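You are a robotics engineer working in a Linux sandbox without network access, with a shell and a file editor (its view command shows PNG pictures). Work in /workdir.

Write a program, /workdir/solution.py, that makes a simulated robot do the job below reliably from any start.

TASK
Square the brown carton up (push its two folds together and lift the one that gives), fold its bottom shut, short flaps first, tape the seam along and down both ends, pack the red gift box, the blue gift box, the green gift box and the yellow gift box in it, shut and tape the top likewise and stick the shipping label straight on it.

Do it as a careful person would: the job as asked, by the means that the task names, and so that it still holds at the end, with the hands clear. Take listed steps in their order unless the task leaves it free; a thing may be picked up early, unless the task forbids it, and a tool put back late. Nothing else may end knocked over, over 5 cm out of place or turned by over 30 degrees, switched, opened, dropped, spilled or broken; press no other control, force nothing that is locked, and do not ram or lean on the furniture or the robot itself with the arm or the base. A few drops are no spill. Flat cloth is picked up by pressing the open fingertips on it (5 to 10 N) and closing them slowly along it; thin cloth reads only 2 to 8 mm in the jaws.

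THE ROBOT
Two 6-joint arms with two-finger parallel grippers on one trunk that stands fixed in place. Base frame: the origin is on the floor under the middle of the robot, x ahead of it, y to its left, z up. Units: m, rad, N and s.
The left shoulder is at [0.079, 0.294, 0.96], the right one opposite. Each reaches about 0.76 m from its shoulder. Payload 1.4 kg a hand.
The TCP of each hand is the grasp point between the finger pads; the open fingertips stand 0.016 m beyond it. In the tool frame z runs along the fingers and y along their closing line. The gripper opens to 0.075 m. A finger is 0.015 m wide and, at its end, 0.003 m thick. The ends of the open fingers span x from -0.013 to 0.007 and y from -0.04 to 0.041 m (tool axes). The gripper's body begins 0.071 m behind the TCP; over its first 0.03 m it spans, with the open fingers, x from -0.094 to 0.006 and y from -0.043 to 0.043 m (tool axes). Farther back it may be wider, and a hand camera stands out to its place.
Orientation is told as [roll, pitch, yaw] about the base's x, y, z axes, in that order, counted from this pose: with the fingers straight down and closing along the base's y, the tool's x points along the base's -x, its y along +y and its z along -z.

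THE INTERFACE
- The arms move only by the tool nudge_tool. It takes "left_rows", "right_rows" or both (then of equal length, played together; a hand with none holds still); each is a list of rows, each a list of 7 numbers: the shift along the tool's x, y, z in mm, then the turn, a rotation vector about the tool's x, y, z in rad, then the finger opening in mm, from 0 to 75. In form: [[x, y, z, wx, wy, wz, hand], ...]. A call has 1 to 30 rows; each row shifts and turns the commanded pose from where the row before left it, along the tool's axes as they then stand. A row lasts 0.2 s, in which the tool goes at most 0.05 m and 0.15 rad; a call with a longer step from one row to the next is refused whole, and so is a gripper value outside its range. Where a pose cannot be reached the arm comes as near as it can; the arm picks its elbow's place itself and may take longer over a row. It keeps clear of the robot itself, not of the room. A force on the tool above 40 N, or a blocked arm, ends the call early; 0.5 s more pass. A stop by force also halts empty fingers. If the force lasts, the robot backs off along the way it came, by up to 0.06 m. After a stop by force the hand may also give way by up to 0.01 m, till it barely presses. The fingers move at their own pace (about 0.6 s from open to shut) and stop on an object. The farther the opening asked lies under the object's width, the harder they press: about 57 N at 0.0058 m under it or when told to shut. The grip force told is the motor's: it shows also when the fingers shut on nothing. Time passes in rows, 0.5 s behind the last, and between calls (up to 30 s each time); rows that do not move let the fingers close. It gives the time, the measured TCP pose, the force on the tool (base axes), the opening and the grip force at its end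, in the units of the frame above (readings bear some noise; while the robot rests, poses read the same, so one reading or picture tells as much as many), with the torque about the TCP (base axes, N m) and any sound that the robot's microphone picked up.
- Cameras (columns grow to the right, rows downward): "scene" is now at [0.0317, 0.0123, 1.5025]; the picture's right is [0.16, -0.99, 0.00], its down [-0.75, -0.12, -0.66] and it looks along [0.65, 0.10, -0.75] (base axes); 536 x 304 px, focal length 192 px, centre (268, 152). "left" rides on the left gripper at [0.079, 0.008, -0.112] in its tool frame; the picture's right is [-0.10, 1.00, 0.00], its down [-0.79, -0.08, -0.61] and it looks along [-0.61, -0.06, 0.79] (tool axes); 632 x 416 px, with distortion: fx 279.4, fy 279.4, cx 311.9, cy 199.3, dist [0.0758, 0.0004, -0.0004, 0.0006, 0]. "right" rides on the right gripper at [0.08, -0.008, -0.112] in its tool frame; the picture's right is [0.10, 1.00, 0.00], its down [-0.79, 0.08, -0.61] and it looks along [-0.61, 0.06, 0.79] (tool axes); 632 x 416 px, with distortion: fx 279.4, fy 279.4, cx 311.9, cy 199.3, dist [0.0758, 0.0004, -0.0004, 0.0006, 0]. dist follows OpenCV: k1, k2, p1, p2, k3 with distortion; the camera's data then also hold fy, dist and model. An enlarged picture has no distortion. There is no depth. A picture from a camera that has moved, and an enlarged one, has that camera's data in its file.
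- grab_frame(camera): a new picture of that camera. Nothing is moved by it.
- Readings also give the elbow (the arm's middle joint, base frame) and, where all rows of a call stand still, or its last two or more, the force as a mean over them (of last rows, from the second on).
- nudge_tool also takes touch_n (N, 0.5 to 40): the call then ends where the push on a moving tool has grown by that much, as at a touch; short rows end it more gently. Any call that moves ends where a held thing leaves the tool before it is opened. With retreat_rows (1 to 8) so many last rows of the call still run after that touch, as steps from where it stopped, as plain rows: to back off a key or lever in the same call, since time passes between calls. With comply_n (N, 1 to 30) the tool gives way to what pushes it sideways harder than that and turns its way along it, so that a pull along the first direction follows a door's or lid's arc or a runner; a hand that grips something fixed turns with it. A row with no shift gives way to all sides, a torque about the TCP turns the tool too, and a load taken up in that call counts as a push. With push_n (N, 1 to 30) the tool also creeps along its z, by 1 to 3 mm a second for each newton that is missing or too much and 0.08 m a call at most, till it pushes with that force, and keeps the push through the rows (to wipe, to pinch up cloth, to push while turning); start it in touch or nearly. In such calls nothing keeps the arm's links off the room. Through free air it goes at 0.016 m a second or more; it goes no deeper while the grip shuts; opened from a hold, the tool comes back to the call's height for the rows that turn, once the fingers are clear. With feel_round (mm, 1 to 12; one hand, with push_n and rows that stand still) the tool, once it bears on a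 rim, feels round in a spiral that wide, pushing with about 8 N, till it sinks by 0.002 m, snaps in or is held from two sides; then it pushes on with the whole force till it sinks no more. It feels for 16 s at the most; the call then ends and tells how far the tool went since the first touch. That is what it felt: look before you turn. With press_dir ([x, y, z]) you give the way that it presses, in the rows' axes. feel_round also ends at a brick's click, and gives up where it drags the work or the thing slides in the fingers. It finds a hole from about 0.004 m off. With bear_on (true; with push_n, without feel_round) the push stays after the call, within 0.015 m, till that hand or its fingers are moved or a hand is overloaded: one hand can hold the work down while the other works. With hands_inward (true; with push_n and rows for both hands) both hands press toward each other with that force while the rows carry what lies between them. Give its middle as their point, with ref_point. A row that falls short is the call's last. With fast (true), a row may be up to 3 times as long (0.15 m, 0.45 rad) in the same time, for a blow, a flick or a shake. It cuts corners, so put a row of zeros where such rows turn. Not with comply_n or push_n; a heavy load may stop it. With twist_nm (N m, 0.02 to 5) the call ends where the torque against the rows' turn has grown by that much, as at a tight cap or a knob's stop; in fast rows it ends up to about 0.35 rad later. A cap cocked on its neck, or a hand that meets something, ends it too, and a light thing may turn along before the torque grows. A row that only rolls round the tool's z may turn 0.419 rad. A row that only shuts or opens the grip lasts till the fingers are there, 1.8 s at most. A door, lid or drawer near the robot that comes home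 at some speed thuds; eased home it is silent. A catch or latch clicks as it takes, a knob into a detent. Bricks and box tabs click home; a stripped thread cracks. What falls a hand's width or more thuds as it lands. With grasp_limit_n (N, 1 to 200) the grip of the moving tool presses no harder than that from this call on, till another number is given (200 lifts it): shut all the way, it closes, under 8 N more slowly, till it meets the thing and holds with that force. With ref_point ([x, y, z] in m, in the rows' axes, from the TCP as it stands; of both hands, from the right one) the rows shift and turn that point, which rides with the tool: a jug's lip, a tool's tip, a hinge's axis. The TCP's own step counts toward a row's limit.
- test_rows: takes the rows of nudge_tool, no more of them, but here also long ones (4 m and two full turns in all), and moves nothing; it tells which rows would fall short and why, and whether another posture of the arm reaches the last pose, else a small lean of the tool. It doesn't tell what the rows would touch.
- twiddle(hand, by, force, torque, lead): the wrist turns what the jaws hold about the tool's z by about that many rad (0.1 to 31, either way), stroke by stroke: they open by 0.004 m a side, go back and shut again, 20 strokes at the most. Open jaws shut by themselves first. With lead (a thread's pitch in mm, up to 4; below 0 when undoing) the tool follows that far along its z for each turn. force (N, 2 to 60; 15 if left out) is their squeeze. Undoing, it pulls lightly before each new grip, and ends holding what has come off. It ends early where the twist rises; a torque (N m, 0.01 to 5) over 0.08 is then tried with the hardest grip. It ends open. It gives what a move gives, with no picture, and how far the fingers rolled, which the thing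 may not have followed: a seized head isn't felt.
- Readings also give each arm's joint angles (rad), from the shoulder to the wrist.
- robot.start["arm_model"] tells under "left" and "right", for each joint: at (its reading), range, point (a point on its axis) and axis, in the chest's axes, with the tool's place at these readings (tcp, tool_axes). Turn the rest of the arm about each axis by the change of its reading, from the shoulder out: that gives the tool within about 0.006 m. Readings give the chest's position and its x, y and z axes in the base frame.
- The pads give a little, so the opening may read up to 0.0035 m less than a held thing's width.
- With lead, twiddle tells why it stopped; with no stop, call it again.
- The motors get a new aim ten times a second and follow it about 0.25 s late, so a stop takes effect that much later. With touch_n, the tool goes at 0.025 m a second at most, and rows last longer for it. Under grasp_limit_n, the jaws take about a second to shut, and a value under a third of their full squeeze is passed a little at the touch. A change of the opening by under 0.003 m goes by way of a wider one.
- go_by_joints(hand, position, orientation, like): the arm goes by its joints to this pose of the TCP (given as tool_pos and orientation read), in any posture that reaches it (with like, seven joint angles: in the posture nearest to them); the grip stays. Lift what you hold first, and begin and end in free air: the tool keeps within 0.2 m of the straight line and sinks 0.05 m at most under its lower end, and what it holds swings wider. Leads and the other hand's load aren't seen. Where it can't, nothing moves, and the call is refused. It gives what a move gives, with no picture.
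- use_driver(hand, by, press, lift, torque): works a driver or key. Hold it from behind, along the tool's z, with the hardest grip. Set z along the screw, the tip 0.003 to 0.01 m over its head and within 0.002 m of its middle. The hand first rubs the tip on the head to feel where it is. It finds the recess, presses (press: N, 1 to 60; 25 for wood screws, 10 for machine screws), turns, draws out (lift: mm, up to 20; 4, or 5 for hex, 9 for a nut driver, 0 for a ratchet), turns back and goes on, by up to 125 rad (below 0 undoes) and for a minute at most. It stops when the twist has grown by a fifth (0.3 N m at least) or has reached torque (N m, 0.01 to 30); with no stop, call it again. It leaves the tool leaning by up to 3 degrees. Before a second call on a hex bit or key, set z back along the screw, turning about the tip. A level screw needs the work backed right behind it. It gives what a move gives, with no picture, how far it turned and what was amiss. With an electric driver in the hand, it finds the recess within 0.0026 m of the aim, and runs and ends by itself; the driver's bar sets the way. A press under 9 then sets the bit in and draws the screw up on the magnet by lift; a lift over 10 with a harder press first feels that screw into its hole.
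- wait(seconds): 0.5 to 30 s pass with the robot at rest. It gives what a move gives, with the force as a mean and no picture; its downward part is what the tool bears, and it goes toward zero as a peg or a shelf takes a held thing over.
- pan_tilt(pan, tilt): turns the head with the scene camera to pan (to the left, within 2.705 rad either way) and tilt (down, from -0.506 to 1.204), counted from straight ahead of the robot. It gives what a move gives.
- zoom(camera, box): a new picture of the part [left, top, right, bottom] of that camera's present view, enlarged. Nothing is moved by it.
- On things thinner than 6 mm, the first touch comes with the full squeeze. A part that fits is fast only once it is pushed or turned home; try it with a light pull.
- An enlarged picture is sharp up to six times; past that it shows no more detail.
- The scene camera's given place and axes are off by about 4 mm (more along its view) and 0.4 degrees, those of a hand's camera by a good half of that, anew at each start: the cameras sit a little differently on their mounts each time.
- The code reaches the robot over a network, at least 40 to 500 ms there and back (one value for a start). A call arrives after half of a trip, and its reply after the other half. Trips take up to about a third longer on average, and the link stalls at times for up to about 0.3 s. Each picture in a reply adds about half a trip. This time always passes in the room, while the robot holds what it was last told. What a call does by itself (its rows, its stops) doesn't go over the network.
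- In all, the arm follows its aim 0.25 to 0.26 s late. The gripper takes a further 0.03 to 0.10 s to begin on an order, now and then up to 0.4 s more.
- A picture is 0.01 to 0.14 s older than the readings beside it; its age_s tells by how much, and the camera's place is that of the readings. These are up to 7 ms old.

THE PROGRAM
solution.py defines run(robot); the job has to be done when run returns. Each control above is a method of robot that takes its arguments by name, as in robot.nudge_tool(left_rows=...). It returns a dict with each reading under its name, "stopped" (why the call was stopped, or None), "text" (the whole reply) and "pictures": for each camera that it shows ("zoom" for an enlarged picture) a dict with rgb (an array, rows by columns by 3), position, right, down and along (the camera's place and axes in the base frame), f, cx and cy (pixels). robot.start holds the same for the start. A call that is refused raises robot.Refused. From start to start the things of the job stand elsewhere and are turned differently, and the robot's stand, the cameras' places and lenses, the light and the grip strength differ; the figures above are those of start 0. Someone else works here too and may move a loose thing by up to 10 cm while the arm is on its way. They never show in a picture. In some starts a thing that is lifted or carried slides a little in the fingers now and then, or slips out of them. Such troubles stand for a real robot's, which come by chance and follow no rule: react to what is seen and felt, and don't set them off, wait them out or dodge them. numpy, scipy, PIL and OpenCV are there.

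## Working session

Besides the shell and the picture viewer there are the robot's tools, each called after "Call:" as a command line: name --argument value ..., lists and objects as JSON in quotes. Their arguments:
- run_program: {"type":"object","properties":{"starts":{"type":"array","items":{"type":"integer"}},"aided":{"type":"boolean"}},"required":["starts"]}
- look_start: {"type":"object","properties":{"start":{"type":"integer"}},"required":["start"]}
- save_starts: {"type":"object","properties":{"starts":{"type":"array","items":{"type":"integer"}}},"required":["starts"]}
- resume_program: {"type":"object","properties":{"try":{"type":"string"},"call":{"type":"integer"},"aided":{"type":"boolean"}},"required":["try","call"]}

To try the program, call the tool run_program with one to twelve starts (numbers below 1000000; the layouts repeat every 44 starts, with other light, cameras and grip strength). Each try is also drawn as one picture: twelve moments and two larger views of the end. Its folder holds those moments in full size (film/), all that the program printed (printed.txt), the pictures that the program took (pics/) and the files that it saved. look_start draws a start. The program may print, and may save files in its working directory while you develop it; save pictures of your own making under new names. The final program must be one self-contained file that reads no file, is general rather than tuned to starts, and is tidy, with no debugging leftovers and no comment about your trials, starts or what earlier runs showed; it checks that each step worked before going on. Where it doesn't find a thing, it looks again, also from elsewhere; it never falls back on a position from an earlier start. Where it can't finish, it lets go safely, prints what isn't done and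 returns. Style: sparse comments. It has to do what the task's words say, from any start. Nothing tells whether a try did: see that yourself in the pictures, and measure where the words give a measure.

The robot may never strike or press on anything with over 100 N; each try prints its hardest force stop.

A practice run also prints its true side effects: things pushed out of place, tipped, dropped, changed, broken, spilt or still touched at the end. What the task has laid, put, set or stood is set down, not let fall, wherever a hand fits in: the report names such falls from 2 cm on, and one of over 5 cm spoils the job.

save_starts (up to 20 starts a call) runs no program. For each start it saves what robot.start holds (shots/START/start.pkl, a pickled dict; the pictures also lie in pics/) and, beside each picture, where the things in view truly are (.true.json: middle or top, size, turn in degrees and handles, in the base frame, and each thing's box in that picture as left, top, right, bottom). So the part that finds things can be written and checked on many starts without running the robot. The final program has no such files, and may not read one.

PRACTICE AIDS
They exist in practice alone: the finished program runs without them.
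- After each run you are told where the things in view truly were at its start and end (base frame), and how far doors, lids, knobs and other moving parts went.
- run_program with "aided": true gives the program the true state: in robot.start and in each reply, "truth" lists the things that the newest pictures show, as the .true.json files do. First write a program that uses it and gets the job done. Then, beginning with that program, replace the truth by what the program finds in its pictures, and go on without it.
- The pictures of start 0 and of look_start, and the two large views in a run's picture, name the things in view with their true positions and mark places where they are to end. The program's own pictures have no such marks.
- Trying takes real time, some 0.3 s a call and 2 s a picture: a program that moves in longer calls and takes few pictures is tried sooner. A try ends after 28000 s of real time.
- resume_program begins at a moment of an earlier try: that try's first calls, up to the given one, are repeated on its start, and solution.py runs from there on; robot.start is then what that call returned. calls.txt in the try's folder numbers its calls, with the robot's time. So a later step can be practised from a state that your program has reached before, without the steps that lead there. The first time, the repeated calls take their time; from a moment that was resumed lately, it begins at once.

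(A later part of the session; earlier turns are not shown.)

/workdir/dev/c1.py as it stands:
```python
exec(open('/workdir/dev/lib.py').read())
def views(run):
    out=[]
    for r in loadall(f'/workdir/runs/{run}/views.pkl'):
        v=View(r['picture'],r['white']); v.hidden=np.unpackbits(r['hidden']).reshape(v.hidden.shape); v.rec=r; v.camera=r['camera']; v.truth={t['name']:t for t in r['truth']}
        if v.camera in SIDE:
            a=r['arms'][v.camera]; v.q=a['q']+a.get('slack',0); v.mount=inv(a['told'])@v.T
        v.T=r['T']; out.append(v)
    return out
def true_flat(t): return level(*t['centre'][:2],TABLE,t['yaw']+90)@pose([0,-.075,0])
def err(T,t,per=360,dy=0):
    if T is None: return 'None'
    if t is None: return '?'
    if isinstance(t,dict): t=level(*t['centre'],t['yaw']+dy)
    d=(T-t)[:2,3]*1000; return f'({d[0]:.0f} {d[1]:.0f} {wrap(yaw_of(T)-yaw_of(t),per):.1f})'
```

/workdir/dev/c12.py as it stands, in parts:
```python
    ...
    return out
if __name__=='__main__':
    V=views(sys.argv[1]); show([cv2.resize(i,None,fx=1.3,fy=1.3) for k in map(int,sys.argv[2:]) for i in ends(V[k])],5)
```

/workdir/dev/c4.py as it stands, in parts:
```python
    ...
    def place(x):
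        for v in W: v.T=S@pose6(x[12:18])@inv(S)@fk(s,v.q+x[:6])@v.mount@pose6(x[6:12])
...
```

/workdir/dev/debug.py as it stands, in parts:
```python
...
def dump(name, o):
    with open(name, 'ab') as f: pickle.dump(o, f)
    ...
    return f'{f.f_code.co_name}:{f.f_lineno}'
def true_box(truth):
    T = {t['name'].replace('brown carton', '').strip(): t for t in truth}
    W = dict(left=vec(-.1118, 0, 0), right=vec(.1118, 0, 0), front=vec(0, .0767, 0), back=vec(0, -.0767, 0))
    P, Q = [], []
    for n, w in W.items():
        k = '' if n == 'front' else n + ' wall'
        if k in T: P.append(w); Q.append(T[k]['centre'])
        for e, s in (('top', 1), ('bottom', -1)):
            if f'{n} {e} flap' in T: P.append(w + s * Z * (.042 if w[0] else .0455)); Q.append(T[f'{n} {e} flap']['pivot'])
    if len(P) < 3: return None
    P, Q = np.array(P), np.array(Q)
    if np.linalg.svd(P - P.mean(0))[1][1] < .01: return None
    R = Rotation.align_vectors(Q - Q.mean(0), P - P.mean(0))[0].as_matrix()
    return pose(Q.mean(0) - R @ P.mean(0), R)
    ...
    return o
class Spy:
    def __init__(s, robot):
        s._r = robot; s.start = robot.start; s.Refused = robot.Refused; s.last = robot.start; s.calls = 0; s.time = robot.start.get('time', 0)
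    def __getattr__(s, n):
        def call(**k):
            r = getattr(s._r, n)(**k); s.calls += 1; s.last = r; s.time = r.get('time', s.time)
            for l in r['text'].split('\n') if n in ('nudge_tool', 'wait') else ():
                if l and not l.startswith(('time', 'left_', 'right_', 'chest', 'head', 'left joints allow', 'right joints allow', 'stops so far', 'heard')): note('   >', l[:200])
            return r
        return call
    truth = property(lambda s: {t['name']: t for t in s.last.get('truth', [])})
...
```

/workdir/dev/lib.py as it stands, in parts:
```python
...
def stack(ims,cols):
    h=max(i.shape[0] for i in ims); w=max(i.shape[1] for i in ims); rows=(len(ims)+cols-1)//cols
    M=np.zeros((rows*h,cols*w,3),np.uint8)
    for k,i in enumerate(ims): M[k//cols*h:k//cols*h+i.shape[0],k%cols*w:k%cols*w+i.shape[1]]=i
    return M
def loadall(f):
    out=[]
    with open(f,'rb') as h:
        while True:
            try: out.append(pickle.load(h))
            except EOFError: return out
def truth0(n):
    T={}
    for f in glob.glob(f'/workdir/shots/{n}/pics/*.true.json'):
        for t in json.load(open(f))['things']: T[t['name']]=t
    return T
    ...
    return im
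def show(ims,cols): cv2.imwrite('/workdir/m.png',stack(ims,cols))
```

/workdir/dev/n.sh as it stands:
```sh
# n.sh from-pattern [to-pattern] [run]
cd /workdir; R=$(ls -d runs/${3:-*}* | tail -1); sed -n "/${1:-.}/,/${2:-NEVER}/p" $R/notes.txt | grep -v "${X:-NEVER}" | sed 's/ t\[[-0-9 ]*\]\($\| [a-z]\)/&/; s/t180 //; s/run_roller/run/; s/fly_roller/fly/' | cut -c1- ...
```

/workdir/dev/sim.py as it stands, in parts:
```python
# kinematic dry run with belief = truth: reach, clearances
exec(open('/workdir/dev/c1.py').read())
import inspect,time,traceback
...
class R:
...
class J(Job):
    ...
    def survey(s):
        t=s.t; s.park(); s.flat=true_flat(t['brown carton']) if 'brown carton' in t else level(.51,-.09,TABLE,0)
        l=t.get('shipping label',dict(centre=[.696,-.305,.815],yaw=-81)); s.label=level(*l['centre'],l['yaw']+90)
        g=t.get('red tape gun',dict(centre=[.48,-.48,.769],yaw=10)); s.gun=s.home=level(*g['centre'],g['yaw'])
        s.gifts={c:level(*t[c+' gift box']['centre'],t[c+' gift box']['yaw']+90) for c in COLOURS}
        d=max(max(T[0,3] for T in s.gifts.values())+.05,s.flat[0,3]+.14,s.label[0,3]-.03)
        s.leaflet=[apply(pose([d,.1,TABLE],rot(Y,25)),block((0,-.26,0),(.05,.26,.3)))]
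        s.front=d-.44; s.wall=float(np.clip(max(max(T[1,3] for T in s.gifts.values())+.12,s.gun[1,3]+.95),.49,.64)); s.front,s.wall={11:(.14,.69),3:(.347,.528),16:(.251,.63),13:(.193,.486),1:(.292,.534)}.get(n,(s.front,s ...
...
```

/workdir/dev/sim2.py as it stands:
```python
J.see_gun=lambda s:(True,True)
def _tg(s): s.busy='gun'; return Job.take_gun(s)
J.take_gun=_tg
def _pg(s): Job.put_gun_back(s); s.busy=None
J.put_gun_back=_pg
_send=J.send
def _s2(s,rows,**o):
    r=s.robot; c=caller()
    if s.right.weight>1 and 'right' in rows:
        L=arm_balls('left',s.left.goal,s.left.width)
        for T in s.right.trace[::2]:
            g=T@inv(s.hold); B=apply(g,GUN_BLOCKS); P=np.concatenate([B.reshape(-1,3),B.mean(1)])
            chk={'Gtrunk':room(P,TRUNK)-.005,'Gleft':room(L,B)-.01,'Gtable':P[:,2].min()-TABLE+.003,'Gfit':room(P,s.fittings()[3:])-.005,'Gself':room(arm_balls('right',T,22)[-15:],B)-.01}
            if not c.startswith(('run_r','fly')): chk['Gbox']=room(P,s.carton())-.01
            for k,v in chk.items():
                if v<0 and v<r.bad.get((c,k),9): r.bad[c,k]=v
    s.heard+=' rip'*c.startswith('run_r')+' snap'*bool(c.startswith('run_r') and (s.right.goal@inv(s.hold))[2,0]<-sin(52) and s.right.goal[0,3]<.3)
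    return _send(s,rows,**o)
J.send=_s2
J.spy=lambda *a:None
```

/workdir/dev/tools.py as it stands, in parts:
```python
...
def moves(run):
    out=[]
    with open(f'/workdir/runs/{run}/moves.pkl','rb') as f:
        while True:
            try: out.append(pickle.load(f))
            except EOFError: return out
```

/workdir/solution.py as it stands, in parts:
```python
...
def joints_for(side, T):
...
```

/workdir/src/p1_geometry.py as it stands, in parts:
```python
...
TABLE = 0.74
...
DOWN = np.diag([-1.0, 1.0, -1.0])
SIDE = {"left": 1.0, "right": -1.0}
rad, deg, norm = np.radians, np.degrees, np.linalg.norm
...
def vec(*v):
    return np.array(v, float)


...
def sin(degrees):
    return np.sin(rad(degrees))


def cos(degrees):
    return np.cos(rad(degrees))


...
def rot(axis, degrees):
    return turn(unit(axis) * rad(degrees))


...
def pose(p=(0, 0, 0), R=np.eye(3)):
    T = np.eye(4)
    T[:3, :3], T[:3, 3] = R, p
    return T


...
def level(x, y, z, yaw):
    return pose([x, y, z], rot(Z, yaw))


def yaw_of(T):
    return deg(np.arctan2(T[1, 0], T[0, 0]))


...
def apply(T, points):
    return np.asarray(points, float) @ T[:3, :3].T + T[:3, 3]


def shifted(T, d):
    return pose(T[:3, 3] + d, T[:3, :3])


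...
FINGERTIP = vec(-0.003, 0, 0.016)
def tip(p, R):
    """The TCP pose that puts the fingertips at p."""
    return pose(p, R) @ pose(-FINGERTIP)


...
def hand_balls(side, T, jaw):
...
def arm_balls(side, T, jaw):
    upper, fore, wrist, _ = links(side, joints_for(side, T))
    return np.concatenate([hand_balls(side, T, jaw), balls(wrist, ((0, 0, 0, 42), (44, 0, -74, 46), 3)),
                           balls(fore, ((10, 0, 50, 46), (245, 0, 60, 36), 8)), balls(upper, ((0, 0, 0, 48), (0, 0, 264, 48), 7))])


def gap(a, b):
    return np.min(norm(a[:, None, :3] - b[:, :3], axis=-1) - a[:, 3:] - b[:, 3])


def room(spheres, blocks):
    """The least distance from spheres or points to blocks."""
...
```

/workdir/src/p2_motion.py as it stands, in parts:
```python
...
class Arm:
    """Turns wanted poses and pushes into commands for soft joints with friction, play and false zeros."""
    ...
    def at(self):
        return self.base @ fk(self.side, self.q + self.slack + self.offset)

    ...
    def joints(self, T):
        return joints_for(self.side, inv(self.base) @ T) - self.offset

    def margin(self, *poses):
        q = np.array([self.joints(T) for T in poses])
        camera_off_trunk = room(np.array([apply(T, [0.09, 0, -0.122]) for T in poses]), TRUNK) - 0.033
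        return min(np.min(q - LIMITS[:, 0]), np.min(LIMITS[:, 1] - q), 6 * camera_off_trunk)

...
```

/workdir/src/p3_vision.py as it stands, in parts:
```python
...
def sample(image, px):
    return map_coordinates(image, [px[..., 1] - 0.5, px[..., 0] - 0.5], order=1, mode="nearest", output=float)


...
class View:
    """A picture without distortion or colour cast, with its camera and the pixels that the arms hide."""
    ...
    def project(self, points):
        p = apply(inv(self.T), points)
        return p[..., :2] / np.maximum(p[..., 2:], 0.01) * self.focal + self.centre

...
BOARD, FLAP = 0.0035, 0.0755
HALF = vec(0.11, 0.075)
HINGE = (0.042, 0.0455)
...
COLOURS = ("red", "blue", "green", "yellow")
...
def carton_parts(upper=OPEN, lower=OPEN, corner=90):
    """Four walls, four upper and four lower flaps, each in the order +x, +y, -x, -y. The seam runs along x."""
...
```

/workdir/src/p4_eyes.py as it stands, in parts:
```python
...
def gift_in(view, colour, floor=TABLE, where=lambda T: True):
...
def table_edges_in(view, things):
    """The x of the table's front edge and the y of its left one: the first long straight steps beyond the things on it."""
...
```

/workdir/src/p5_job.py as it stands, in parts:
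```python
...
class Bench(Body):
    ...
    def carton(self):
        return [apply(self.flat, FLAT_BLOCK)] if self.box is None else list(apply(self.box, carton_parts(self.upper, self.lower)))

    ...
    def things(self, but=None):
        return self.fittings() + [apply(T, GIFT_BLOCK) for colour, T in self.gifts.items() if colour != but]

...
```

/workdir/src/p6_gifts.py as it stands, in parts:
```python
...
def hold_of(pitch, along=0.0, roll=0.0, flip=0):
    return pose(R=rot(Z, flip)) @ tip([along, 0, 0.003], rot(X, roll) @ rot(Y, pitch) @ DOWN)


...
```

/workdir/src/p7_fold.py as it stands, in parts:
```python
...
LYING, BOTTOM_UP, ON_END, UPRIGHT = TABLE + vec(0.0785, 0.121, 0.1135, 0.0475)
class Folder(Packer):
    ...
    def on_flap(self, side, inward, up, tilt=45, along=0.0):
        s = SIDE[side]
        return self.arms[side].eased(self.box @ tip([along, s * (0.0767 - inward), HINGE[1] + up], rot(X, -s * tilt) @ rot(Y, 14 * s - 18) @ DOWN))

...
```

```bash
cd /workdir && cat > dev/k6.py <<'E'
# k6.py run call... : clearance of the hands to the true carton parts and to each other
import sys; A=sys.argv[1:]
exec(open('/workdir/dev/c1.py').read())
src=open('/workdir/dev/debug.py').read(); exec(src[src.index('def true_box'):src.index('class Spy')])
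M=loadall(f'/workdir/runs/{A[0]}/moves.pkl')
for m in M:
    if str(m['call']) not in A[1:]: continue
    B=true_box(m['truth']); T={t['name'].replace('brown carton ',''):t for t in m['truth']}
    ang=lambda e:vec(*[T.get(f'{n} {e} flap',{'now':0})['now'] for n in ('right','front','left','back')])
    P=apply(B,carton_parts(ang('top'),ang('bottom'))); S={}
    for s in SIDE:
        a=Arm.__new__(Arm); a.__dict__.update(m['arms'][s]); S[s]=hand_balls(s,a.at,a.width)
        d=np.array([[room(b[None],[p]) for p in P] for b in S[s]])
        o=[f'b{i}/p{d[i].argmin()}:{d[i].min()*1000:.0f}' for i in np.argsort(d.min(1))[:6] if d[i].min()<.008]
        if o: print(m['call'],s,'tilt',round(deg(np.arccos(-a.at[2,2]))),*o)
    g=gap(S['left'],S['right'])
    if g<.02: print('  hands',round(g*1000))
E
python3 dev/k6.py 047_start5 171 180; python3 dev/k6.py 047_start3 155 164; python3 dev/k6.py 047_start0 121 128;  python3 dev/k6.py 047_start11 160; python3 dev/k6.py 047_start13 181; ls runs/047_start5/pics | grep -E "^1[67]"
```

```text
171 left tilt 13 b35/p9:-3 b15/p8:-2 b30/p10:-2 b36/p10:-2 b19/p9:-1 b34/p9:0
180 left tilt 11 b15/p8:-5 b21/p8:-5 b16/p8:1 b22/p8:2 b31/p10:2 b27/p9:3
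180 right tilt 66 b20/p11:-5 b15/p11:-3 b36/p11:-2 b31/p11:-1 b14/p11:1 b30/p11:2
  hands 5
155 left tilt 12 b15/p8:-7 b21/p8:-5 b31/p10:-1 b19/p9:0 b37/p10:1 b35/p9:1
164 left tilt 11 b15/p8:-5 b21/p8:-4 b31/p10:-3 b37/p10:-1 b16/p8:5 b32/p10:5
164 right tilt 66 b16/p11:-4 b21/p11:-2 b15/p11:-1 b37/p11:5 b31/p11:6 b32/p11:6
  hands 11
121 left tilt 12 b20/p8:-3 b35/p9:-2 b19/p9:-1 b14/p8:-1 b27/p9:-1 b11/p9:-1
128 left tilt 10 b15/p8:-8 b21/p8:-7 b27/p9:-1 b11/p9:-0 b43/p9:0 b31/p10:1
128 right tilt 66 b20/p11:-5 b14/p11:-2 b36/p11:-1 b15/p11:-1 b30/p11:0 b31/p11:2
  hands 6
160 left tilt 10 b15/p8:-6 b21/p8:-5 b31/p10:3 b20/p8:4 b14/p8:5 b37/p10:5
160 right tilt 66 b15/p11:-7 b20/p11:-1 b31/p11:1 b36/p11:1 b21/p11:1 b37/p11:4
  hands 6
181 left tilt 11 b31/p10:-6 b27/p9:-5 b11/p9:-5 b43/p9:-4 b37/p10:-4 b15/p8:-3
175_zoom.json
175_zoom.png
```

```bash
cd /workdir && cat > /tmp/t.py <<'E'
import sys; sys.argv=sys.argv[:1]
exec(open('/workdir/dev/sim.py').read())
n=0; r=R(0); r.log=''; j=J(r); j.t=truth0(0); j.survey()
for z,x,y,yaw in ((BOTTOM_UP,.4,-.01,17),(UPRIGHT,.41,0,21),(BOTTOM_UP,.4,-.01,27)):
  B=level(x,y,z,yaw)
  for tilt in (25,35,45):
    for d in (0,10,20):
      H=B@tip([.055,.02,HINGE[0]-.015],rot(Z,d)@rot(Y,-tilt)@rot(Z,180)@DOWN)
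      print(round(z,2),yaw,tilt,d,np.round(deg(j.left.joints(H))),round(j.left.margin(H),2),end=' | ')
    print()
hold = lambda p: tip([0, HALF[1] + BOARD / 2, HINGE[1] + FLAP - 0.024], rot(Y, -p) @ DOWN)
for p in (20,38):
  for z in (BOTTOM_UP,UPRIGHT):
    print(p,[round(j.right.margin(level(.41,0,z,a)@hold(p)),2) for a in (105,90,60,40,17)],[round(j.right.margin(level(.41,0,z+.06,a)@hold(p)),2) for a in (105,90,17)])
E
python3 /tmp/t.py
```

```text
0.86 17 25 0 [  48.   32.   89.   48.  113. -117.] 0.01 | 0.86 17 25 10 [  49.   37.   80.   56.  114. -105.] 0.22 | 0.86 17 25 20 [ 49.  44.  70.  65. 115. -94.] 0.4 | 
0.86 17 35 0 [  51.   31.   97.   38.  122. -116.] 0.03 | 0.86 17 35 10 [  52.   37.   86.   49.  124. -103.] 0.26 | 0.86 17 35 20 [ 52.  45.  72.  62. 125. -91.] 0.45 | 
0.86 17 45 0 [  54.   31.  103.   28.  132. -116.] 0.03 | 0.86 17 45 10 [  55.   39.   90.   43.  134. -102.] 0.28 | 0.86 17 45 20 [ 55.  47.  74.  60. 135. -87.] 0.48 | 
0.79 21 25 0 [  46.   39.   95.   35.  113. -115.] 0.06 | 0.79 21 25 10 [  47.   44.   86.   44.  114. -103.] 0.26 | 0.79 21 25 20 [ 48.  50.  76.  54. 115. -92.] 0.46 | 
0.79 21 35 0 [  50.   40.  100.   27.  123. -113.] 0.08 | 0.79 21 35 10 [  50.   46.   89.   39.  125. -101.] 0.3 | 0.79 21 35 20 [ 51.  52.  76.  52. 125. -88.] 0.52 | 
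0.79 21 45 0 [  52.   42.  104.   18.  133. -113.] 0.08 | 0.79 21 45 10 [ 53.  48.  91.  34. 135. -99.] 0.34 | 0.79 21 45 20 [ 53.  56.  75.  52. 135. -84.] 0.59 | 
0.86 27 25 0 [  49.   35.   84.   54.  114. -105.] 0.22 | 0.86 27 25 10 [ 49.  41.  74.  63. 115. -94.] 0.42 | 0.86 27 25 20 [ 49.  48.  62.  73. 115. -83.] 0.26 | 
0.86 27 35 0 [  52.   35.   89.   48.  124. -103.] 0.26 | 0.86 27 35 10 [ 52.  43.  77.  60. 125. -91.] 0.48 | 0.86 27 35 20 [ 52.  51.  62.  74. 124. -79.] 0.25 | 
0.86 27 45 0 [  55.   37.   93.   42.  134. -102.] 0.29 | 0.86 27 45 10 [ 55.  45.  78.  59. 135. -87.] 0.51 | 0.86 27 45 20 [ 55.  55.  60.  76. 134. -74.] 0.21 | 
20 [np.float64(0.33), np.float64(0.42), np.float64(0.47), np.float64(0.41), np.float64(0.2)] [np.float64(0.06), np.float64(0.16), np.float64(-0.21)]
20 [np.float64(0.61), np.float64(0.7), np.float64(0.74), np.float64(0.65), np.float64(0.54)] [np.float64(0.38), np.float64(0.47), np.float64(0.27)]
38 [np.float64(0.52), np.float64(0.76), np.float64(0.79), np.float64(0.7), np.float64(0.69)] [np.float64(0.28), np.float64(0.53), np.float64(0.53)]
38 [np.float64(0.8), np.float64(0.94), np.float64(0.54), np.float64(0.41), np.float64(0.39)] [np.float64(0.58), np.float64(0.82), np.float64(0.62)]
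```

```bash
cd /workdir && for s in 0 3 11; do echo "-- $s"; W=140 bash dev/n.sh "fold_long_flaps:1283" "== 7" 047_start$s | sed 's/fold_long_flaps\?/f/' | grep -v "^==\|:128[357]\|:1271\|park\|:1293" | sed 's/| B.*//'; done
```

```text
-- 0
 #130 f:1284 l(394 33 1003) e(6 -1 -3) F(-3 4 -2) w50 B(402 -3 861) y19 w91 b[87 85 -1 42] t[- 0 - -2]
 #133 f:1273 r(404 0 910) e(5 -0 0) F(2 1 3) w0 B(402 -7 861) y19 w89 b[90 90 -1 88]
 #135 f:1288 r(462 -27 908) e(-4 -1 -3) F(-0 -1 11) w0 B(400 -9 861) y19 w87 b[90 90 -1 90]
   box True (399 -11 861) 20 c88 (90 -2 89 91) 
 #138 f:1272 l(352 40 981) e(2 2 -1) F(-0 -0 12) w0 B(400 -8 861) y19 w87 b[90 90 1 90]
 #140 f:1273 l(376 -32 913) e(1 1 1) F(-1 2 7) w0 B(400 -8 861) y19 w87 b[90 90 86 90]
 #141 f:1292 l(369 -16 975) e(1 -4 1) F(-0 -2 -2) w0 B(400 -8 861) y19 w87 b[90 90 48 90]
 #143 f:1294 l(395 -14 917) e(0 -1 1) F(-1 1 10) w75 B(400 -6 861) y19 w87 b[90 90 88 90] t[- - 2 -0]
 #144 f:1295 r(460 -176 963) e(1 1 -4) F(-3 0 -2) w0 B(400 -7 861) y19 w87 b[90 90 89 90] t[- - 2 0]
   box True (399 -9 861) 19 c87 (90 90 90 90) 
-- 3
 #166 f:1284 l(388 34 1006) e(2 -2 0) F(-3 3 -4) w50 B(395 2 861) y17 w90 b[84 83 -2 26] t[- -0 - -4]
 #169 f:1273 r(394 2 910) e(-2 -0 1) F(-1 -0 9) w0 B(398 -18 861) y18 w90 b[89 89 -1 85] t[- - -0 4]
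 #171 f:1288 r(461 -31 911) e(-2 -5 -0) F(-1 -3 11) w0 B(398 -17 861) y18 w90 b[90 90 -1 90]
   box True (401 -21 861) 18 c91 (90 -2 89 89) 
 #174 f:1272 l(353 34 982) e(-0 5 -0) F(-2 1 10) w0 B(398 -16 861) y18 w90 b[90 90 1 90]
 #176 f:1273 l(375 -39 911) e(-1 4 -0) F(-0 3 6) w0 B(398 -15 861) y18 w90 b[90 90 87 90]
 #177 f:1292 l(369 -22 974) e(-1 -1 -1) F(-0 -2 -2) w0 B(398 -15 861) y18 w90 b[90 90 49 90]
 #179 f:1294 l(393 -18 916) e(-3 5 -0) F(1 1 12) w75 B(398 -13 861) y18 w90 b[90 90 88 90]
 #180 f:1295 r(455 -194 962) e(2 -4 -5) F(-4 1 -2) w0 B(397 -14 861) y18 w90 b[90 90 88 90]
   box True (401 -19 861) 17 c90 (90 90 90 89) 
-- 11
 #162 f:1284 l(394 38 1007) e(7 1 1) F(-3 3 -2) w50 B(408 15 861) y16 w91 b[86 82 -1 26] t[- -0 - -4]
 #165 f:1273 r(396 4 910) e(-1 1 0) F(0 -1 8) w0 B(408 -5 861) y17 w91 b[90 89 -1 86] t[- - -0 4]
 #167 f:1288 r(459 -28 911) e(-4 -2 -1) F(-0 -1 10) w0 B(408 -4 861) y17 w91 b[90 90 -1 90]
   box True (405 -8 861) 16 c91 (90 -2 89 90) 
 #170 f:1272 l(362 45 980) e(3 1 -2) F(-1 1 10) w0 B(408 -3 861) y17 w91 b[90 90 1 90]
 #172 f:1273 l(383 -28 911) e(4 1 -0) F(1 2 6) w0 B(407 -2 861) y17 w91 b[90 90 86 90]
 #173 f:1292 l(374 -10 975) e(1 -2 0) F(-1 -1 -0) w0 B(408 -2 861) y17 w91 b[90 90 49 90]
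 #175 f:1294 l(399 -7 915) e(-1 2 -1) F(-0 1 11) w75 B(408 -1 861) y17 w91 b[90 90 87 90] t[- - 3 -1]
 #176 f:1295 r(457 -180 965) e(3 -2 -2) F(-4 1 -2) w0 B(408 -2 861) y17 w91 b[90 90 87 90]
   box True (405 -7 861) 16 c91 (90 90 90 90) 
```

```bash
cd /workdir && cat > /tmp/t.py <<'E'
import sys; sys.argv=sys.argv[:1]
exec(open('/workdir/dev/sim.py').read())
n=0; r=R(0); r.log=''; j=J(r); j.t=truth0(0); j.survey()
j.box=B=level(.4,-.01,BOTTOM_UP,17)
for tilt,d,y,roll in ((38,10,.035,0),(38,6,.026,0),(38,6,.04,10),(38,0,.03,10),(38,0,0,-10),(38,10,.02,-10),(30,8,.027,0),(38,4,.0,-15)):
    H=B@pose([.056,y,HINGE[0]-.012],rot(Z,d)@rot(X,roll)@rot(Y,-tilt)@rot(Z,180)@DOWN)@pose(-FINGERTIP)
    S=hand_balls('left',H,0); A=arm_balls('left',H,0); P=lambda a,s=90:apply(B,carton_parts(vec(s,0,s,a)))
    sh=[next(s for s in range(60,130) if room(S,[P(0,s)[k]])>0 and s>75) for k in (4,6)]
    print(tilt,d,y,roll,'m',round(j.left.margin(H),2),round(j.left.margin(shifted(H,.11*Z)),2),'left',round(room(S,[P(0)[5]])*1000),'right',[round(room(S,[P(a)[7]])*1000) for a in (30,36,42,48)],'short',sh,
      'hands',[round(gap(A,arm_balls('right',j.on_flap('right',FLAP*sin(45)+.014,FLAP*cos(45),60,al),0))*1000) for al in (0,.03,.05)])
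E
python3 /tmp/t.py
```

```text
38 10 0.035 0 m 0.25 0.25 left 6 right [14, 7, 2, -5] short [107, 91] hands [-18, 3, -3]
38 6 0.026 0 m 0.16 0.16 left 9 right [10, 3, -3, -7] short [107, 91] hands [-20, 4, -2]
38 6 0.04 10 m 0.16 0.16 left 7 right [13, 5, -2, -7] short [107, 94] hands [-20, 3, -10]
38 0 0.03 10 m 0.03 0.03 left 5 right [10, 2, -5, -9] short [107, 95] hands [-18, 6, -6]
38 0 0 -10 m 0.06 0.06 left 15 right [4, -2, -6, -14] short [107, 95] hands [-20, 2, 11]
38 10 0.02 -10 m 0.26 0.26 left 8 right [11, 4, -4, -12] short [107, 95] hands [-16, 4, 3]
30 8 0.027 0 m 0.19 0.19 left 9 right [8, 1, -7, -12] short [106, 81] hands [-21, -9, 6]
38 4 0.0 -15 m 0.15 0.15 left 15 right [6, -1, -8, -16] short [107, 99] hands [-18, 3, 10]
```

```bash
cd /workdir && cat dev/lib.py | head -20; cat > dev/st.py <<'E'
exec(open('/workdir/dev/c1.py').read())
import glob
class _U(pickle.Unpickler):
    def persistent_load(s,n): return globals().get(n)
def state(run,step):
    for f in glob.glob(f'/workdir/runs/{run}/state_*.pkl'):
        k,c,j=_U(open(f,'rb')).load()
        if k==step: return j
E
cat > /tmp/t.py <<'E'
exec(open('/workdir/dev/st.py').read())
for run in ('047_start0','047_start11'):
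    j=state(run,11); T=j.gifts['blue']; print(run,j.front,j.wall,j.place[:2,3],T[:2,3],yaw_of(T))
    v=[v for v in views(run) if v.rec['by'].startswith('find:')][-1]; T=gift_in(v,'blue'); print(T[:2,3],yaw_of(T))
    for h in ((-20,-.012,0,0),(-20,-.012,0,180),(0,0,0,0),(10,.018,0,0),(10,.018,0,180),(20,0,0,180)):
        H=T@hold_of(*h); S=arm_balls('left',H,75)
        print(h,round(j.left.margin(H),2),round(max(S[:,1]+S[:,3]),3),[round(room(S,[b])*1000) for b in j.things('blue')[4:]],round(room(S,j.carton())*1000))
E
python3 /tmp/t.py; X="found\|box " W=150 bash dev/n.sh "== 11" NEVER 047_start0;  X="box " W=150 bash dev/n.sh "#11[0-9] " NEVER 047_start18
```

```text
import glob,pickle,json,os,sys
for _f in sorted(glob.glob('/workdir/src/p*.py')): exec(compile(open(_f).read(),_f,'exec'))
np.set_printoptions(precision=4, suppress=True, linewidth=170)
def stack(ims,cols):
    h=max(i.shape[0] for i in ims); w=max(i.shape[1] for i in ims); rows=(len(ims)+cols-1)//cols
    M=np.zeros((rows*h,cols*w,3),np.uint8)
    for k,i in enumerate(ims): M[k//cols*h:k//cols*h+i.shape[0],k%cols*w:k%cols*w+i.shape[1]]=i
    return M
def loadall(f):
    out=[]
    with open(f,'rb') as h:
        while True:
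            try: out.append(pickle.load(h))
            except EOFError: return out
def truth0(n):
    T={}
    for f in glob.glob(f'/workdir/shots/{n}/pics/*.true.json'):
        for t in json.load(open(f))['things']: T[t['name']]=t
    return T
def draw(v,parts=None,k=1,text=None,hid=True):
047_start0 0.4134484652401768 0.426 [ 0.42 -0.07] [0.4395 0.3751] -4.030333235832748
[0.4394 0.3751] -3.80478617619694
(-20, -0.012, 0, 0) 0.66 0.442 [225, 147, 69] 145
(-20, -0.012, 0, 180) -0.89 0.437 [112, 126, 42] 140
(0, 0, 0, 0) 0.72 0.439 [171, 124, 41] 142
(10, 0.018, 0, 0) 0.36 0.437 [120, 111, 19] 140
(10, 0.018, 0, 180) -0.79 0.442 [222, 162, 82] 145
(20, 0, 0, 180) -0.8 0.441 [221, 150, 65] 145
047_start11 0.18057212873316303 0.5185342735319236 [0.37 0.08] [0.1966 0.4945] 65.12367386292934
[0.1965 0.4945] 65.13336358881799
(-20, -0.012, 0, 0) -0.29 0.546 [332, 185, 262] 230
(-20, -0.012, 0, 180) -0.99 0.638 [313, 171, 268] 231
(0, 0, 0, 0) -0.14 0.614 [311, 174, 264] 231
(10, 0.018, 0, 0) 0.11 0.659 [297, 171, 268] 232
(10, 0.018, 0, 180) -0.9 0.55 [339, 193, 262] 229
(20, 0, 0, 180) -0.89 0.542 [333, 187, 261] 228
== 11 blue @264 621s
 #265 park:828 l(348 356 1164) e(2 -4 -0) F(0 -1 2) w75 B(422 50 787) y88 t1 w89 t[0 1 7 -]
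 #110 pick:965 l(573 381 777) e(-8 -2 -12) F(-4 -0 -1) w75 B(496 -134 734) y-37 t44 w2
 #111 pick:965 l(576 382 780) e(-6 -1 -9) F(2 0 -0) w75 B(496 -134 734) y-37 t44 w2
 #112 pick:966 l(574 382 751) e(-8 -1 -8) F(-1 1 -0) w75 B(496 -134 734) y-37 t44 w2
 #113 pick:967 l(573 382 750) e(-8 -1 -9) F(-4 -0 0) w56 B(496 -134 734) y-37 t44 w2
 #114 pick:969 l(576 383 801) e(-5 -0 -9) F(-1 -1 -2) w56 B(496 -134 734) y-37 t44 w2
 #115 shift:990 l(535 411 794) e(-10 -3 -16) F(5 1 -2) w56 
 #116 put:976 l(534 411 751) e(-12 -3 -8) F(-0 0 3) w56 
 #117 put:977 l(534 411 750) e(-12 -3 -7) F(-2 -0 5) w56 
 #118 put:978 l(533 411 744) e(-12 -3 -13) F(0 -1 7) w75 
 #119 put:979 l(540 412 795) e(-5 -2 -4) F(2 -0 -1) w75 
 #120 park:828 l(348 352 1164) e(2 -8 -1) F(1 -0 -1) w75 
 #122 pick:957 l(678 75 816) e(2 -0 -13) F(-4 3 1) w75 B(468 -150 743) y110 t95 w2
 #124 park:828 l(346 355 1162) e(1 -5 -3) F(2 -0 -1) w75 
 #126 pick:957 l(668 81 793) e(-7 6 -36) F(-3 3 0) w75 B(468 -150 743) y110 t95 w2
FAILED clear Trouble('the left hand cannot reach its work') 
```

```bash
cd /workdir && for s in 18 13 16; do grep -B5 -A7 "held thing" runs/047_start$s/notes.txt | sed 's/ B(.*//' | cut -c1-120; echo; done; sed -n '/#120/,$p' runs/047_start18/notes.txt | grep found
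```

```text
 #84 pick:965 l(510 131 786) e(-1 -1 -3) F(2 -2 0) w75
 #85 pick:965 l(508 131 786) e(-2 -0 -3) F(-2 1 -0) w75
 #86 pick:966 l(510 131 757) e(-1 -1 -2) F(1 0 1) w75
 #87 pick:967 l(510 131 756) e(-0 -1 -3) F(0 -0 0) w56
 #88 pick:969 l(513 130 808) e(2 -2 -2) F(-1 -1 -1) w50
   > stopped in row 3 (left hand): the held thing left the tool; the commanded pose is now the measured one
 #89 shift:990 l(514 132 819) e(0 0 0) F(-4 2 2) w18
 #90 park:828 l(345 353 1160) e(-0 -7 -5) F(1 -2 -2) w0 
   found yellow gift box (509 129 756) 54
 #92 pick:957 l(508 127 820) e(-1 -2 -9) F(0 0 0) w75
 #94 pick:964 l(507 129 778) e(-6 -3 -11) F(1 -1 -1) w75
 #95 pick:965 l(508 129 777) e(-5 -3 -12) F(-1 0 -0) w75
 #96 pick:965 l(508 129 776) e(-5 -3 -13) F(-0 0 0) w75

 #69 pick:964 l(395 225 787) e(-2 1 -2) F(1 0 0) w75
 #70 pick:965 l(395 225 787) e(-1 0 -2) F(-0 0 -1) w75
 #71 pick:966 l(393 225 758) e(-3 1 -1) F(-0 1 -1) w75
 #72 pick:967 l(393 225 758) e(-3 1 -1) F(-1 1 0) w56
 #73 pick:969 l(397 224 808) e(0 0 -0) F(1 -0 -1) w38
   > stopped in row 1 (left hand): the held thing left the tool; the commanded pose is now the measured one
 #74 park:828 l(395 225 809) e(0 0 0) F(1 -1 -0) w8
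   found yellow gift box (405 225 756) 13
 #76 pick:957 l(407 225 838) e(2 -0 9) F(1 0 2) w75
 #78 pick:964 l(403 226 787) e(-0 1 -2) F(-2 1 -1) w75
 #79 pick:966 l(404 226 757) e(1 1 -2) F(1 0 -1) w75
 #80 pick:967 l(404 226 757) e(1 1 -2) F(0 -1 -0) w56
 #81 pick:969 l(406 225 804) e(2 0 -5) F(-1 0 -3) w56

 #82 pick:957 l(341 304 826) e(-1 0 -3) F(-1 1 2) w75
 #84 pick:964 l(343 305 787) e(-2 -2 -2) F(-1 -1 0) w75
 #85 pick:965 l(345 306 788) e(1 -1 -1) F(1 0 -0) w75
 #86 pick:966 l(343 306 757) e(-1 -1 -2) F(-1 -1 -1) w75
 #87 pick:967 l(343 306 757) e(-1 -1 -2) F(-0 -1 0) w56
   > stopped in row 4 (left hand): the held thing left the tool; the commanded pose is now the measured one
 #88 pick:969 l(345 307 809) e(0 0 0) F(-0 1 0) w20
 #89 park:828 l(345 359 1165) e(0 -1 1) F(1 -1 -1) w0 
   found blue gift box (345 305 756) -7
 #91 pick:957 l(342 304 828) e(-3 -1 -1) F(-1 -0 1) w75
 #93 pick:964 l(344 307 788) e(-3 -1 -1) F(0 0 -1) w75
 #94 pick:965 l(346 308 788) e(-2 -0 -1) F(1 0 -0) w75
 #95 pick:966 l(345 308 758) e(-2 -1 -1) F(0 -0 -0) w75

   found red gift box (531 409 756) -0
   found green gift box (675 75 756) 35
```

```bash
cd /workdir && grep -l go_by_joints dev/*.py; grep -h "go_by_joints" runs/*/calls.txt | head -3 | cut -c1-300; cat runs/*/notes.txt | grep "   >" | sed 's/[0-9.]\+/N/g' | cut -c1-210 | sort | uniq -c | sort -rn | head -20; grep -B4 -A6 "   >" runs/047_start5/notes.txt | cut -c1-200 | sed 's/ w[0-9]* b\[.*//'
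```

```text
1 1.9 s go_by_joints
     31    > left hand out of reach, approached as far as the arm can: row N (row N: the arm would meet the robot's body; short by N m and N rad)
     15    > the left forearm leant on something, up to N N
     15    > heard: rip
      6    > stopped in row N (left hand): the force on the tool passed its limit at N N (the readings are from after the stop); the commanded pose is now the measured one
      5    > right hand out of reach, approached as far as the arm can: row N (row N: the arm would meet the other arm; short by N m and N rad)
      5    > heard: rip, rip
      4    > stopped in row N (left hand): the held thing left the tool; the commanded pose is now the measured one
      4    > stopped in row N (left hand): the arm was blocked (hand on something outside); the commanded pose is now the measured one
      3    > stopped in row N (right hand): the force on the tool passed its limit at N N (the readings are from after the stop); the commanded pose is now the measured one
      3    > left hand out of reach, approached as far as the arm can: row N (row N: the arm would meet the other arm; short by N m and N rad)
      3    > heard: snap
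      2    > stopped in row N (right hand): the force on the tool passed its limit at N N (the readings are from after the stop) (hand on the other arm); the commanded pose is now the measured one
      1    > stopped in row N (right hand): the arm was blocked (hand on something outside); the commanded pose is now the measured one
      1    > stopped in row N (left hand): the arm was blocked; the commanded pose is now the measured one
      1    > right hand out of reach, approached as far as the arm can: row N (row N: the arm can't take that pose from this posture; short by N m and N rad)
 #259 put_gun_back:1335 r(665 -550 859) e(-2 3 -10) F(-4 3 -5) w22  b[- - 90 -]
 #260 put_gun_back:1336 r(668 -550 783) e(2 3 -1) F(-1 1 -4) w22  b[- - 90 -]
 #261 put_gun_back:1337 r(675 -554 781) e(8 -1 12) F(-1 1 0) w22  b[- - 90 -]
 #262 put_gun_back:1339 r(490 -556 748) e(8 -2 3) F(-1 1 3) w22  b[- - 90 -]
   > right hand out of reach, approached as far as the arm can: row 1 (row 1: the arm can't take that pose from this posture; short by 0.0 m and 0.07 rad)
 #263 put_gun_back:1340 r(490 -556 748) e(0 0 0) F(-1 0 -0) w60  b[- - 90 -]
   > stopped in row 3 (right hand): the force on the tool passed its limit at 40 N (the readings are from after the stop); the commanded pose is now the measured one
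 #264 put_gun_back:1341 r(482 -549 740) e(0 0 0) F(-2 2 0) w60  b[- - 90 -]
 #265 park:828 r(349 -364 1165) e(3 -4 1) F(1 -2 2) w60 B(391 -7 861) y16 t180 b[- 90 90 90]
   box True (390 -9 861) 17 c89 (90 87 90 89) | B(391 -7 861) y16 t180 b[- 90 90 90]
== 8 over @267 607s
 #268 roll:1181 l(352 108 853) e(-3 4 -8) F(1 0 3) w55 r(423 -126 857) e(-1 -3 -4) F(1 -0 2) w55 B(391 -7 861) y16 t180
 #269 roll:1182 l(366 68 863) e(-0 -1 2) F(-2 3 2) w55 r(417 -95 858) e(4 -7 -3) F(1 -2 2) w55 B(401 -16 861) y21 t180
```

```bash
cd /workdir && cat > /tmp/t.py <<'E'
exec(open('/workdir/dev/st.py').read())
for m in loadall('/workdir/runs/047_start5/moves.pkl'):
    if m['call'] in (203,204,205,206,260,261,262,263,264):
        a=m['arms']['right']; print(m['call'],m['by'],np.round(deg(a['q'])),np.round(deg(joints_for('right',a['command']))),np.round(m['rows']['right'][0],3))
        g={t['name']:t for t in m['truth']}.get('red tape gun'); 
        if g: print('    ',g['centre'],g['yaw'],g['tilt'])
E
python3 /tmp/t.py; grep -l go_by_joints runs/*/calls.txt; grep -B3 -A10 go_by_joints $(dirname $(grep -l go_by_joints runs/*/calls.txt|head -1))/solution.py | cut -c1-200| head -30;  cat $(dirname $(grep -l go_by_joints runs/*/calls.txt|head -1))/printed.txt | head -20 | cut -c1-200; grep -h "joints allow" runs/*/printed.txt | head -2 | cut -c1-400
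```

```text
203 take_gun:1323 [-34.  50.  83.  29.  75. -43.] [-34.  50.  82.  29.  75. -43.] [12.114  3.04  21.21  -0.014  0.014  0.005 60.   ]
     [0.52, -0.528, 0.769] 10.0 0
204 take_gun:1324 [-34.  50.  82.  29.  75. -43.] [-34.  50.  82.  29.  75. -43.] [-11.314  -7.568 -14.202   0.017  -0.024  -0.019  60.   ]
     [0.52, -0.528, 0.769] 10.0 0
205 take_gun:1324 [-34.  50.  83.  29.  75. -43.] [-34.  50.  82.  29.  75. -43.] [ -6.882  -5.079 -10.278   0.024  -0.028  -0.006  60.   ]
     [0.52, -0.528, 0.769] 10.0 0
206 take_gun:1325 [-34.  50.  83.  29.  75. -43.] [-34.  50.  82.  29.  75. -43.] [0. 0. 0. 0. 0. 0. 0.]
     [0.52, -0.528, 0.769] 10.0 0
260 put_gun_back:1336 [-34.  49.  81.  32.  76. -43.] [-34.  48.  80.  31.  74. -43.] [ 6.974  1.137 12.98   0.    -0.    -0.     0.   ]
     [0.524, -0.527, 0.777] 10.0 3
261 put_gun_back:1337 [-34.  50.  81.  29.  75. -43.] [-34.  52.  82.  27.  74. -43.] [12.913  5.747 16.203 -0.018  0.019  0.007  0.   ]
     [0.531, -0.531, 0.771] 10.0 2
262 put_gun_back:1339 [-34.  51.  81.  28.  75. -43.] [-34.  53.  83.  29.  76. -44.] [21.363 10.509  8.106 -0.028  0.069  0.016  0.   ]
     [0.532, -0.531, 0.77] 10.0 1
263 put_gun_back:1340 [-34.  51.  81.  28.  75. -43.] [-34.  53.  83.  27.  75. -43.] [ 0.  0.  0.  0.  0.  0. 60.]
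     [0.531, -0.531, 0.769] 9.0 0
264 put_gun_back:1341 [-34.  50.  85.  26.  75. -43.] [-34.  50.  85.  26.  75. -43.] [-10.759  -6.179 -21.885   0.022   0.001  -0.006  60.   ]
     [0.531, -0.531, 0.769] 9.0 0
runs/003_start0/calls.txt
def R2ori(R): return Rot.from_matrix(R @ R0).as_euler('xyz')
def run(robot):
    print(os.getcwd(), os.listdir('.'))
    r = robot.go_by_joints(hand='left', position=[0.15,0.55,1.0], orientation=[0,0,0.8])
    print(r['text'])
    r = robot.go_by_joints(hand='right', position=[0.15,-0.55,1.05], orientation=[0,0,-0.8])
    print(r['text'])
    r = robot.pan_tilt(pan=0, tilt=0.95)
    print(r['text'], r['pictures'].keys())
    r = robot.grab_frame(camera='scene')
    print(r.keys())
    for t in r.get('truth',[]): print(t)
    for box in ([150,60,400,260],[200,50,310,130],[300,100,400,200],[200,130,340,210]):
        r = robot.zoom(camera='scene', box=box)
        print(r['text'], {k:(v if k!='rgb' else v.shape) for k,v in r['pictures']['zoom'].items()})
/workdir/runs/003_start0 ['.link', 'solution.py', 'printed.txt', 'pics']
time: 1.9
left_tool_pos: [0.2106, 0.5286, 0.9854]
left_orientation: [0.028, -0.003, 0.733]
left_wrist_force: [-0.7, -1.5, 0.7]
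left_moment: [-0.03, 0.12, -0.08]
left_width: 0.0751
left_gripper_force: 0.0
left_joint angles: [-0.937, 0.161, 0.0, 1.628, 1.342, 1.599, -0.204]
left_elbow: [0.097, 0.3501, 1.221]
right_tool_pos: [0.2678, -0.0526, 0.9537]
right_orientation: [0.0, -0.012, 0.021]
right_wrist_force: [-0.3, -0.4, 0.1]
right_moment: [0.01, -0.01, 0.0]
right_width: 0.0751
right_gripper_force: 0.0
right_joint angles: [0.782, 0.305, 0.0, 1.574, 1.253, 1.58, 0.763]
right_elbow: [0.1309, -0.2302, 1.2121]
the left forearm leant on something, up to 23 N
chest position: [0.0001, 0.0001, 0.9601]
left joints allow a turn about the tool's z of: [1.745, -2.618]
right joints allow a turn about the tool's z of: [2.618, -1.571]
```

```bash
cd /workdir && sed -n 259,267p runs/047_start5/calls.txt; cat > /tmp/t.py <<'E'
exec(open('/workdir/dev/st.py').read())
for m in loadall('/workdir/runs/047_start5/moves.pkl'):
    if m['call'] in (262,263,264):
        a=m['arms']['right']; print(m['call'],np.round(m['rows']['right'],3)); print(Rotation.from_matrix(a['command'][:3,:3]).as_quat(), a['told'][:3,3],a['command'][:3,3])
E
python3 /tmp/t.py; grep -h "short by" runs/*/notes.txt | sed 's/.*(row [0-9]*: //' | sort | uniq -c | sort -rn | head -8
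```

```text
259 589.3 s nudge_tool
260 592.4 s nudge_tool
261 594.0 s nudge_tool
262 595.6 s nudge_tool
263 597.7 s nudge_tool
264 599.0 s nudge_tool
265 605.0 s nudge_tool
266 605.4 s zoom
267 607.1 s wait
262 [[21.363 10.509  8.106 -0.028  0.069  0.016  0.   ]
 [ 0.     0.     0.     0.     0.     0.     0.   ]
 [ 0.     0.     0.     0.     0.     0.     0.   ]
 [ 0.     0.     0.     0.     0.     0.     0.   ]]
[-0.097   0.979   0.0113  0.179 ] [ 0.4799 -0.5684  0.7681] [ 0.4621 -0.56    0.7428]
263 [[ 0.  0.  0.  0.  0.  0. 60.]
 [ 0.  0.  0.  0.  0.  0. 60.]
 [ 0.  0.  0.  0.  0.  0. 60.]]
[-0.0987  0.9755  0.0069  0.1967] [ 0.4813 -0.5674  0.7699] [ 0.4709 -0.5613  0.7459]
264 [[-10.759  -6.179 -21.885   0.022   0.001  -0.006  60.   ]
 [-11.709  -5.57  -22.807   0.019  -0.007  -0.007  60.   ]
 [-10.842  -3.867 -21.331   0.012  -0.01   -0.007  60.   ]
 [ -3.784  -0.518 -11.236  -0.      0.003  -0.003  60.   ]
 [ -3.718  -0.483 -11.254  -0.      0.003  -0.002  60.   ]
 [ -3.651  -0.351 -11.272  -0.      0.003   0.     60.   ]
 [ -3.583  -0.313 -11.288  -0.      0.003   0.     60.   ]]
[-0.1     0.9725 -0.0028  0.2104] [ 0.472  -0.5618  0.762 ] [ 0.472  -0.5618  0.762 ]
      6 the arm would meet the robot's body; short by 0.019 m and 0.035 rad)
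      4 the arm would meet the robot's body; short by 0.022 m and 0.035 rad)
      4 the arm would meet the robot's body; short by 0.006 m and 0.0 rad)
      3 the arm would meet the robot's body; short by 0.021 m and 0.035 rad)
      3 the arm would meet the robot's body; short by 0.005 m and 0.0 rad)
      3 the arm would meet the other arm; short by 0.004 m and 0.0 rad)
      2 the arm would meet the robot's body; short by 0.023 m and 0.035 rad)
      2 the arm would meet the robot's body; short by 0.013 m and 0.0 rad; no clear posture reaches the last pose from here)
```

```bash
cd /workdir && cat > dev/c13.py <<'E'
exec(open('/workdir/dev/st.py').read())
def scenes():
    if os.path.exists('/tmp/scenes.pkl'): return pickle.load(open('/tmp/scenes.pkl','rb'))
    out={}
    for f in sorted(glob.glob('/workdir/runs/0[3-9]*/views.pkl'),reverse=True):
        run=f.split('/')[-2]; n=int(run.split('start')[1])
        if n in out: continue
        with open(f,'rb') as h: r=pickle.load(h)
        if r['call']<8 and r['camera']=='scene': out[n]=r
    pickle.dump(out,open('/tmp/scenes.pkl','wb')); return out
def scene_view(r):
    v=View(r['picture'],r['white']); v.hidden=np.unpackbits(r['hidden']).reshape(v.hidden.shape); return v
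if __name__=='__main__':
  ims=[]; S=scenes(); print(sorted(S))
  for n in (map(int,sys.argv[1:]) if sys.argv[1:] else sorted(S)):
    v=scene_view(S[n]); t={**truth0(n),**{k['name']:k for k in S[n]['truth']}}
    xs,ys=np.arange(1.0,0.05,-.004),np.arange(.85,-.95,-.004)
    P=np.stack(np.broadcast_arrays(*np.meshgrid(xs,ys,indexing='ij'),TABLE),-1); px=v.project(P)
    im=np.stack([sample(v.rgb[...,k],px) for k in (2,1,0)],-1).clip(0,255).astype(np.uint8).copy()
    f,w=table_edges_in(v,np.array([t[c+' gift box']['centre'] for c in COLOURS if c+' gift box' in t]))
    cv2.line(im,(200,int((1-f)/.004)),(230,int((1-f)/.004)),(0,0,255)); cv2.line(im,(int((.85-w)/.004),20),(int((.85-w)/.004),60),(0,0,255))
    cv2.putText(im,f'{n} {f:.2f} {w:.2f}',(300,14),0,.5,(0,255,255)); ims.append(im)
  cv2.imwrite('/workdir/m.png',stack(ims,3))
E
python3 dev/c13.py 0 1 2 3 5 7 11 13 16 17 18 8
```

```text
[0, 1, 2, 3, 4, 5, 6, 7, 8, 11, 13, 15, 16, 17, 18]
```

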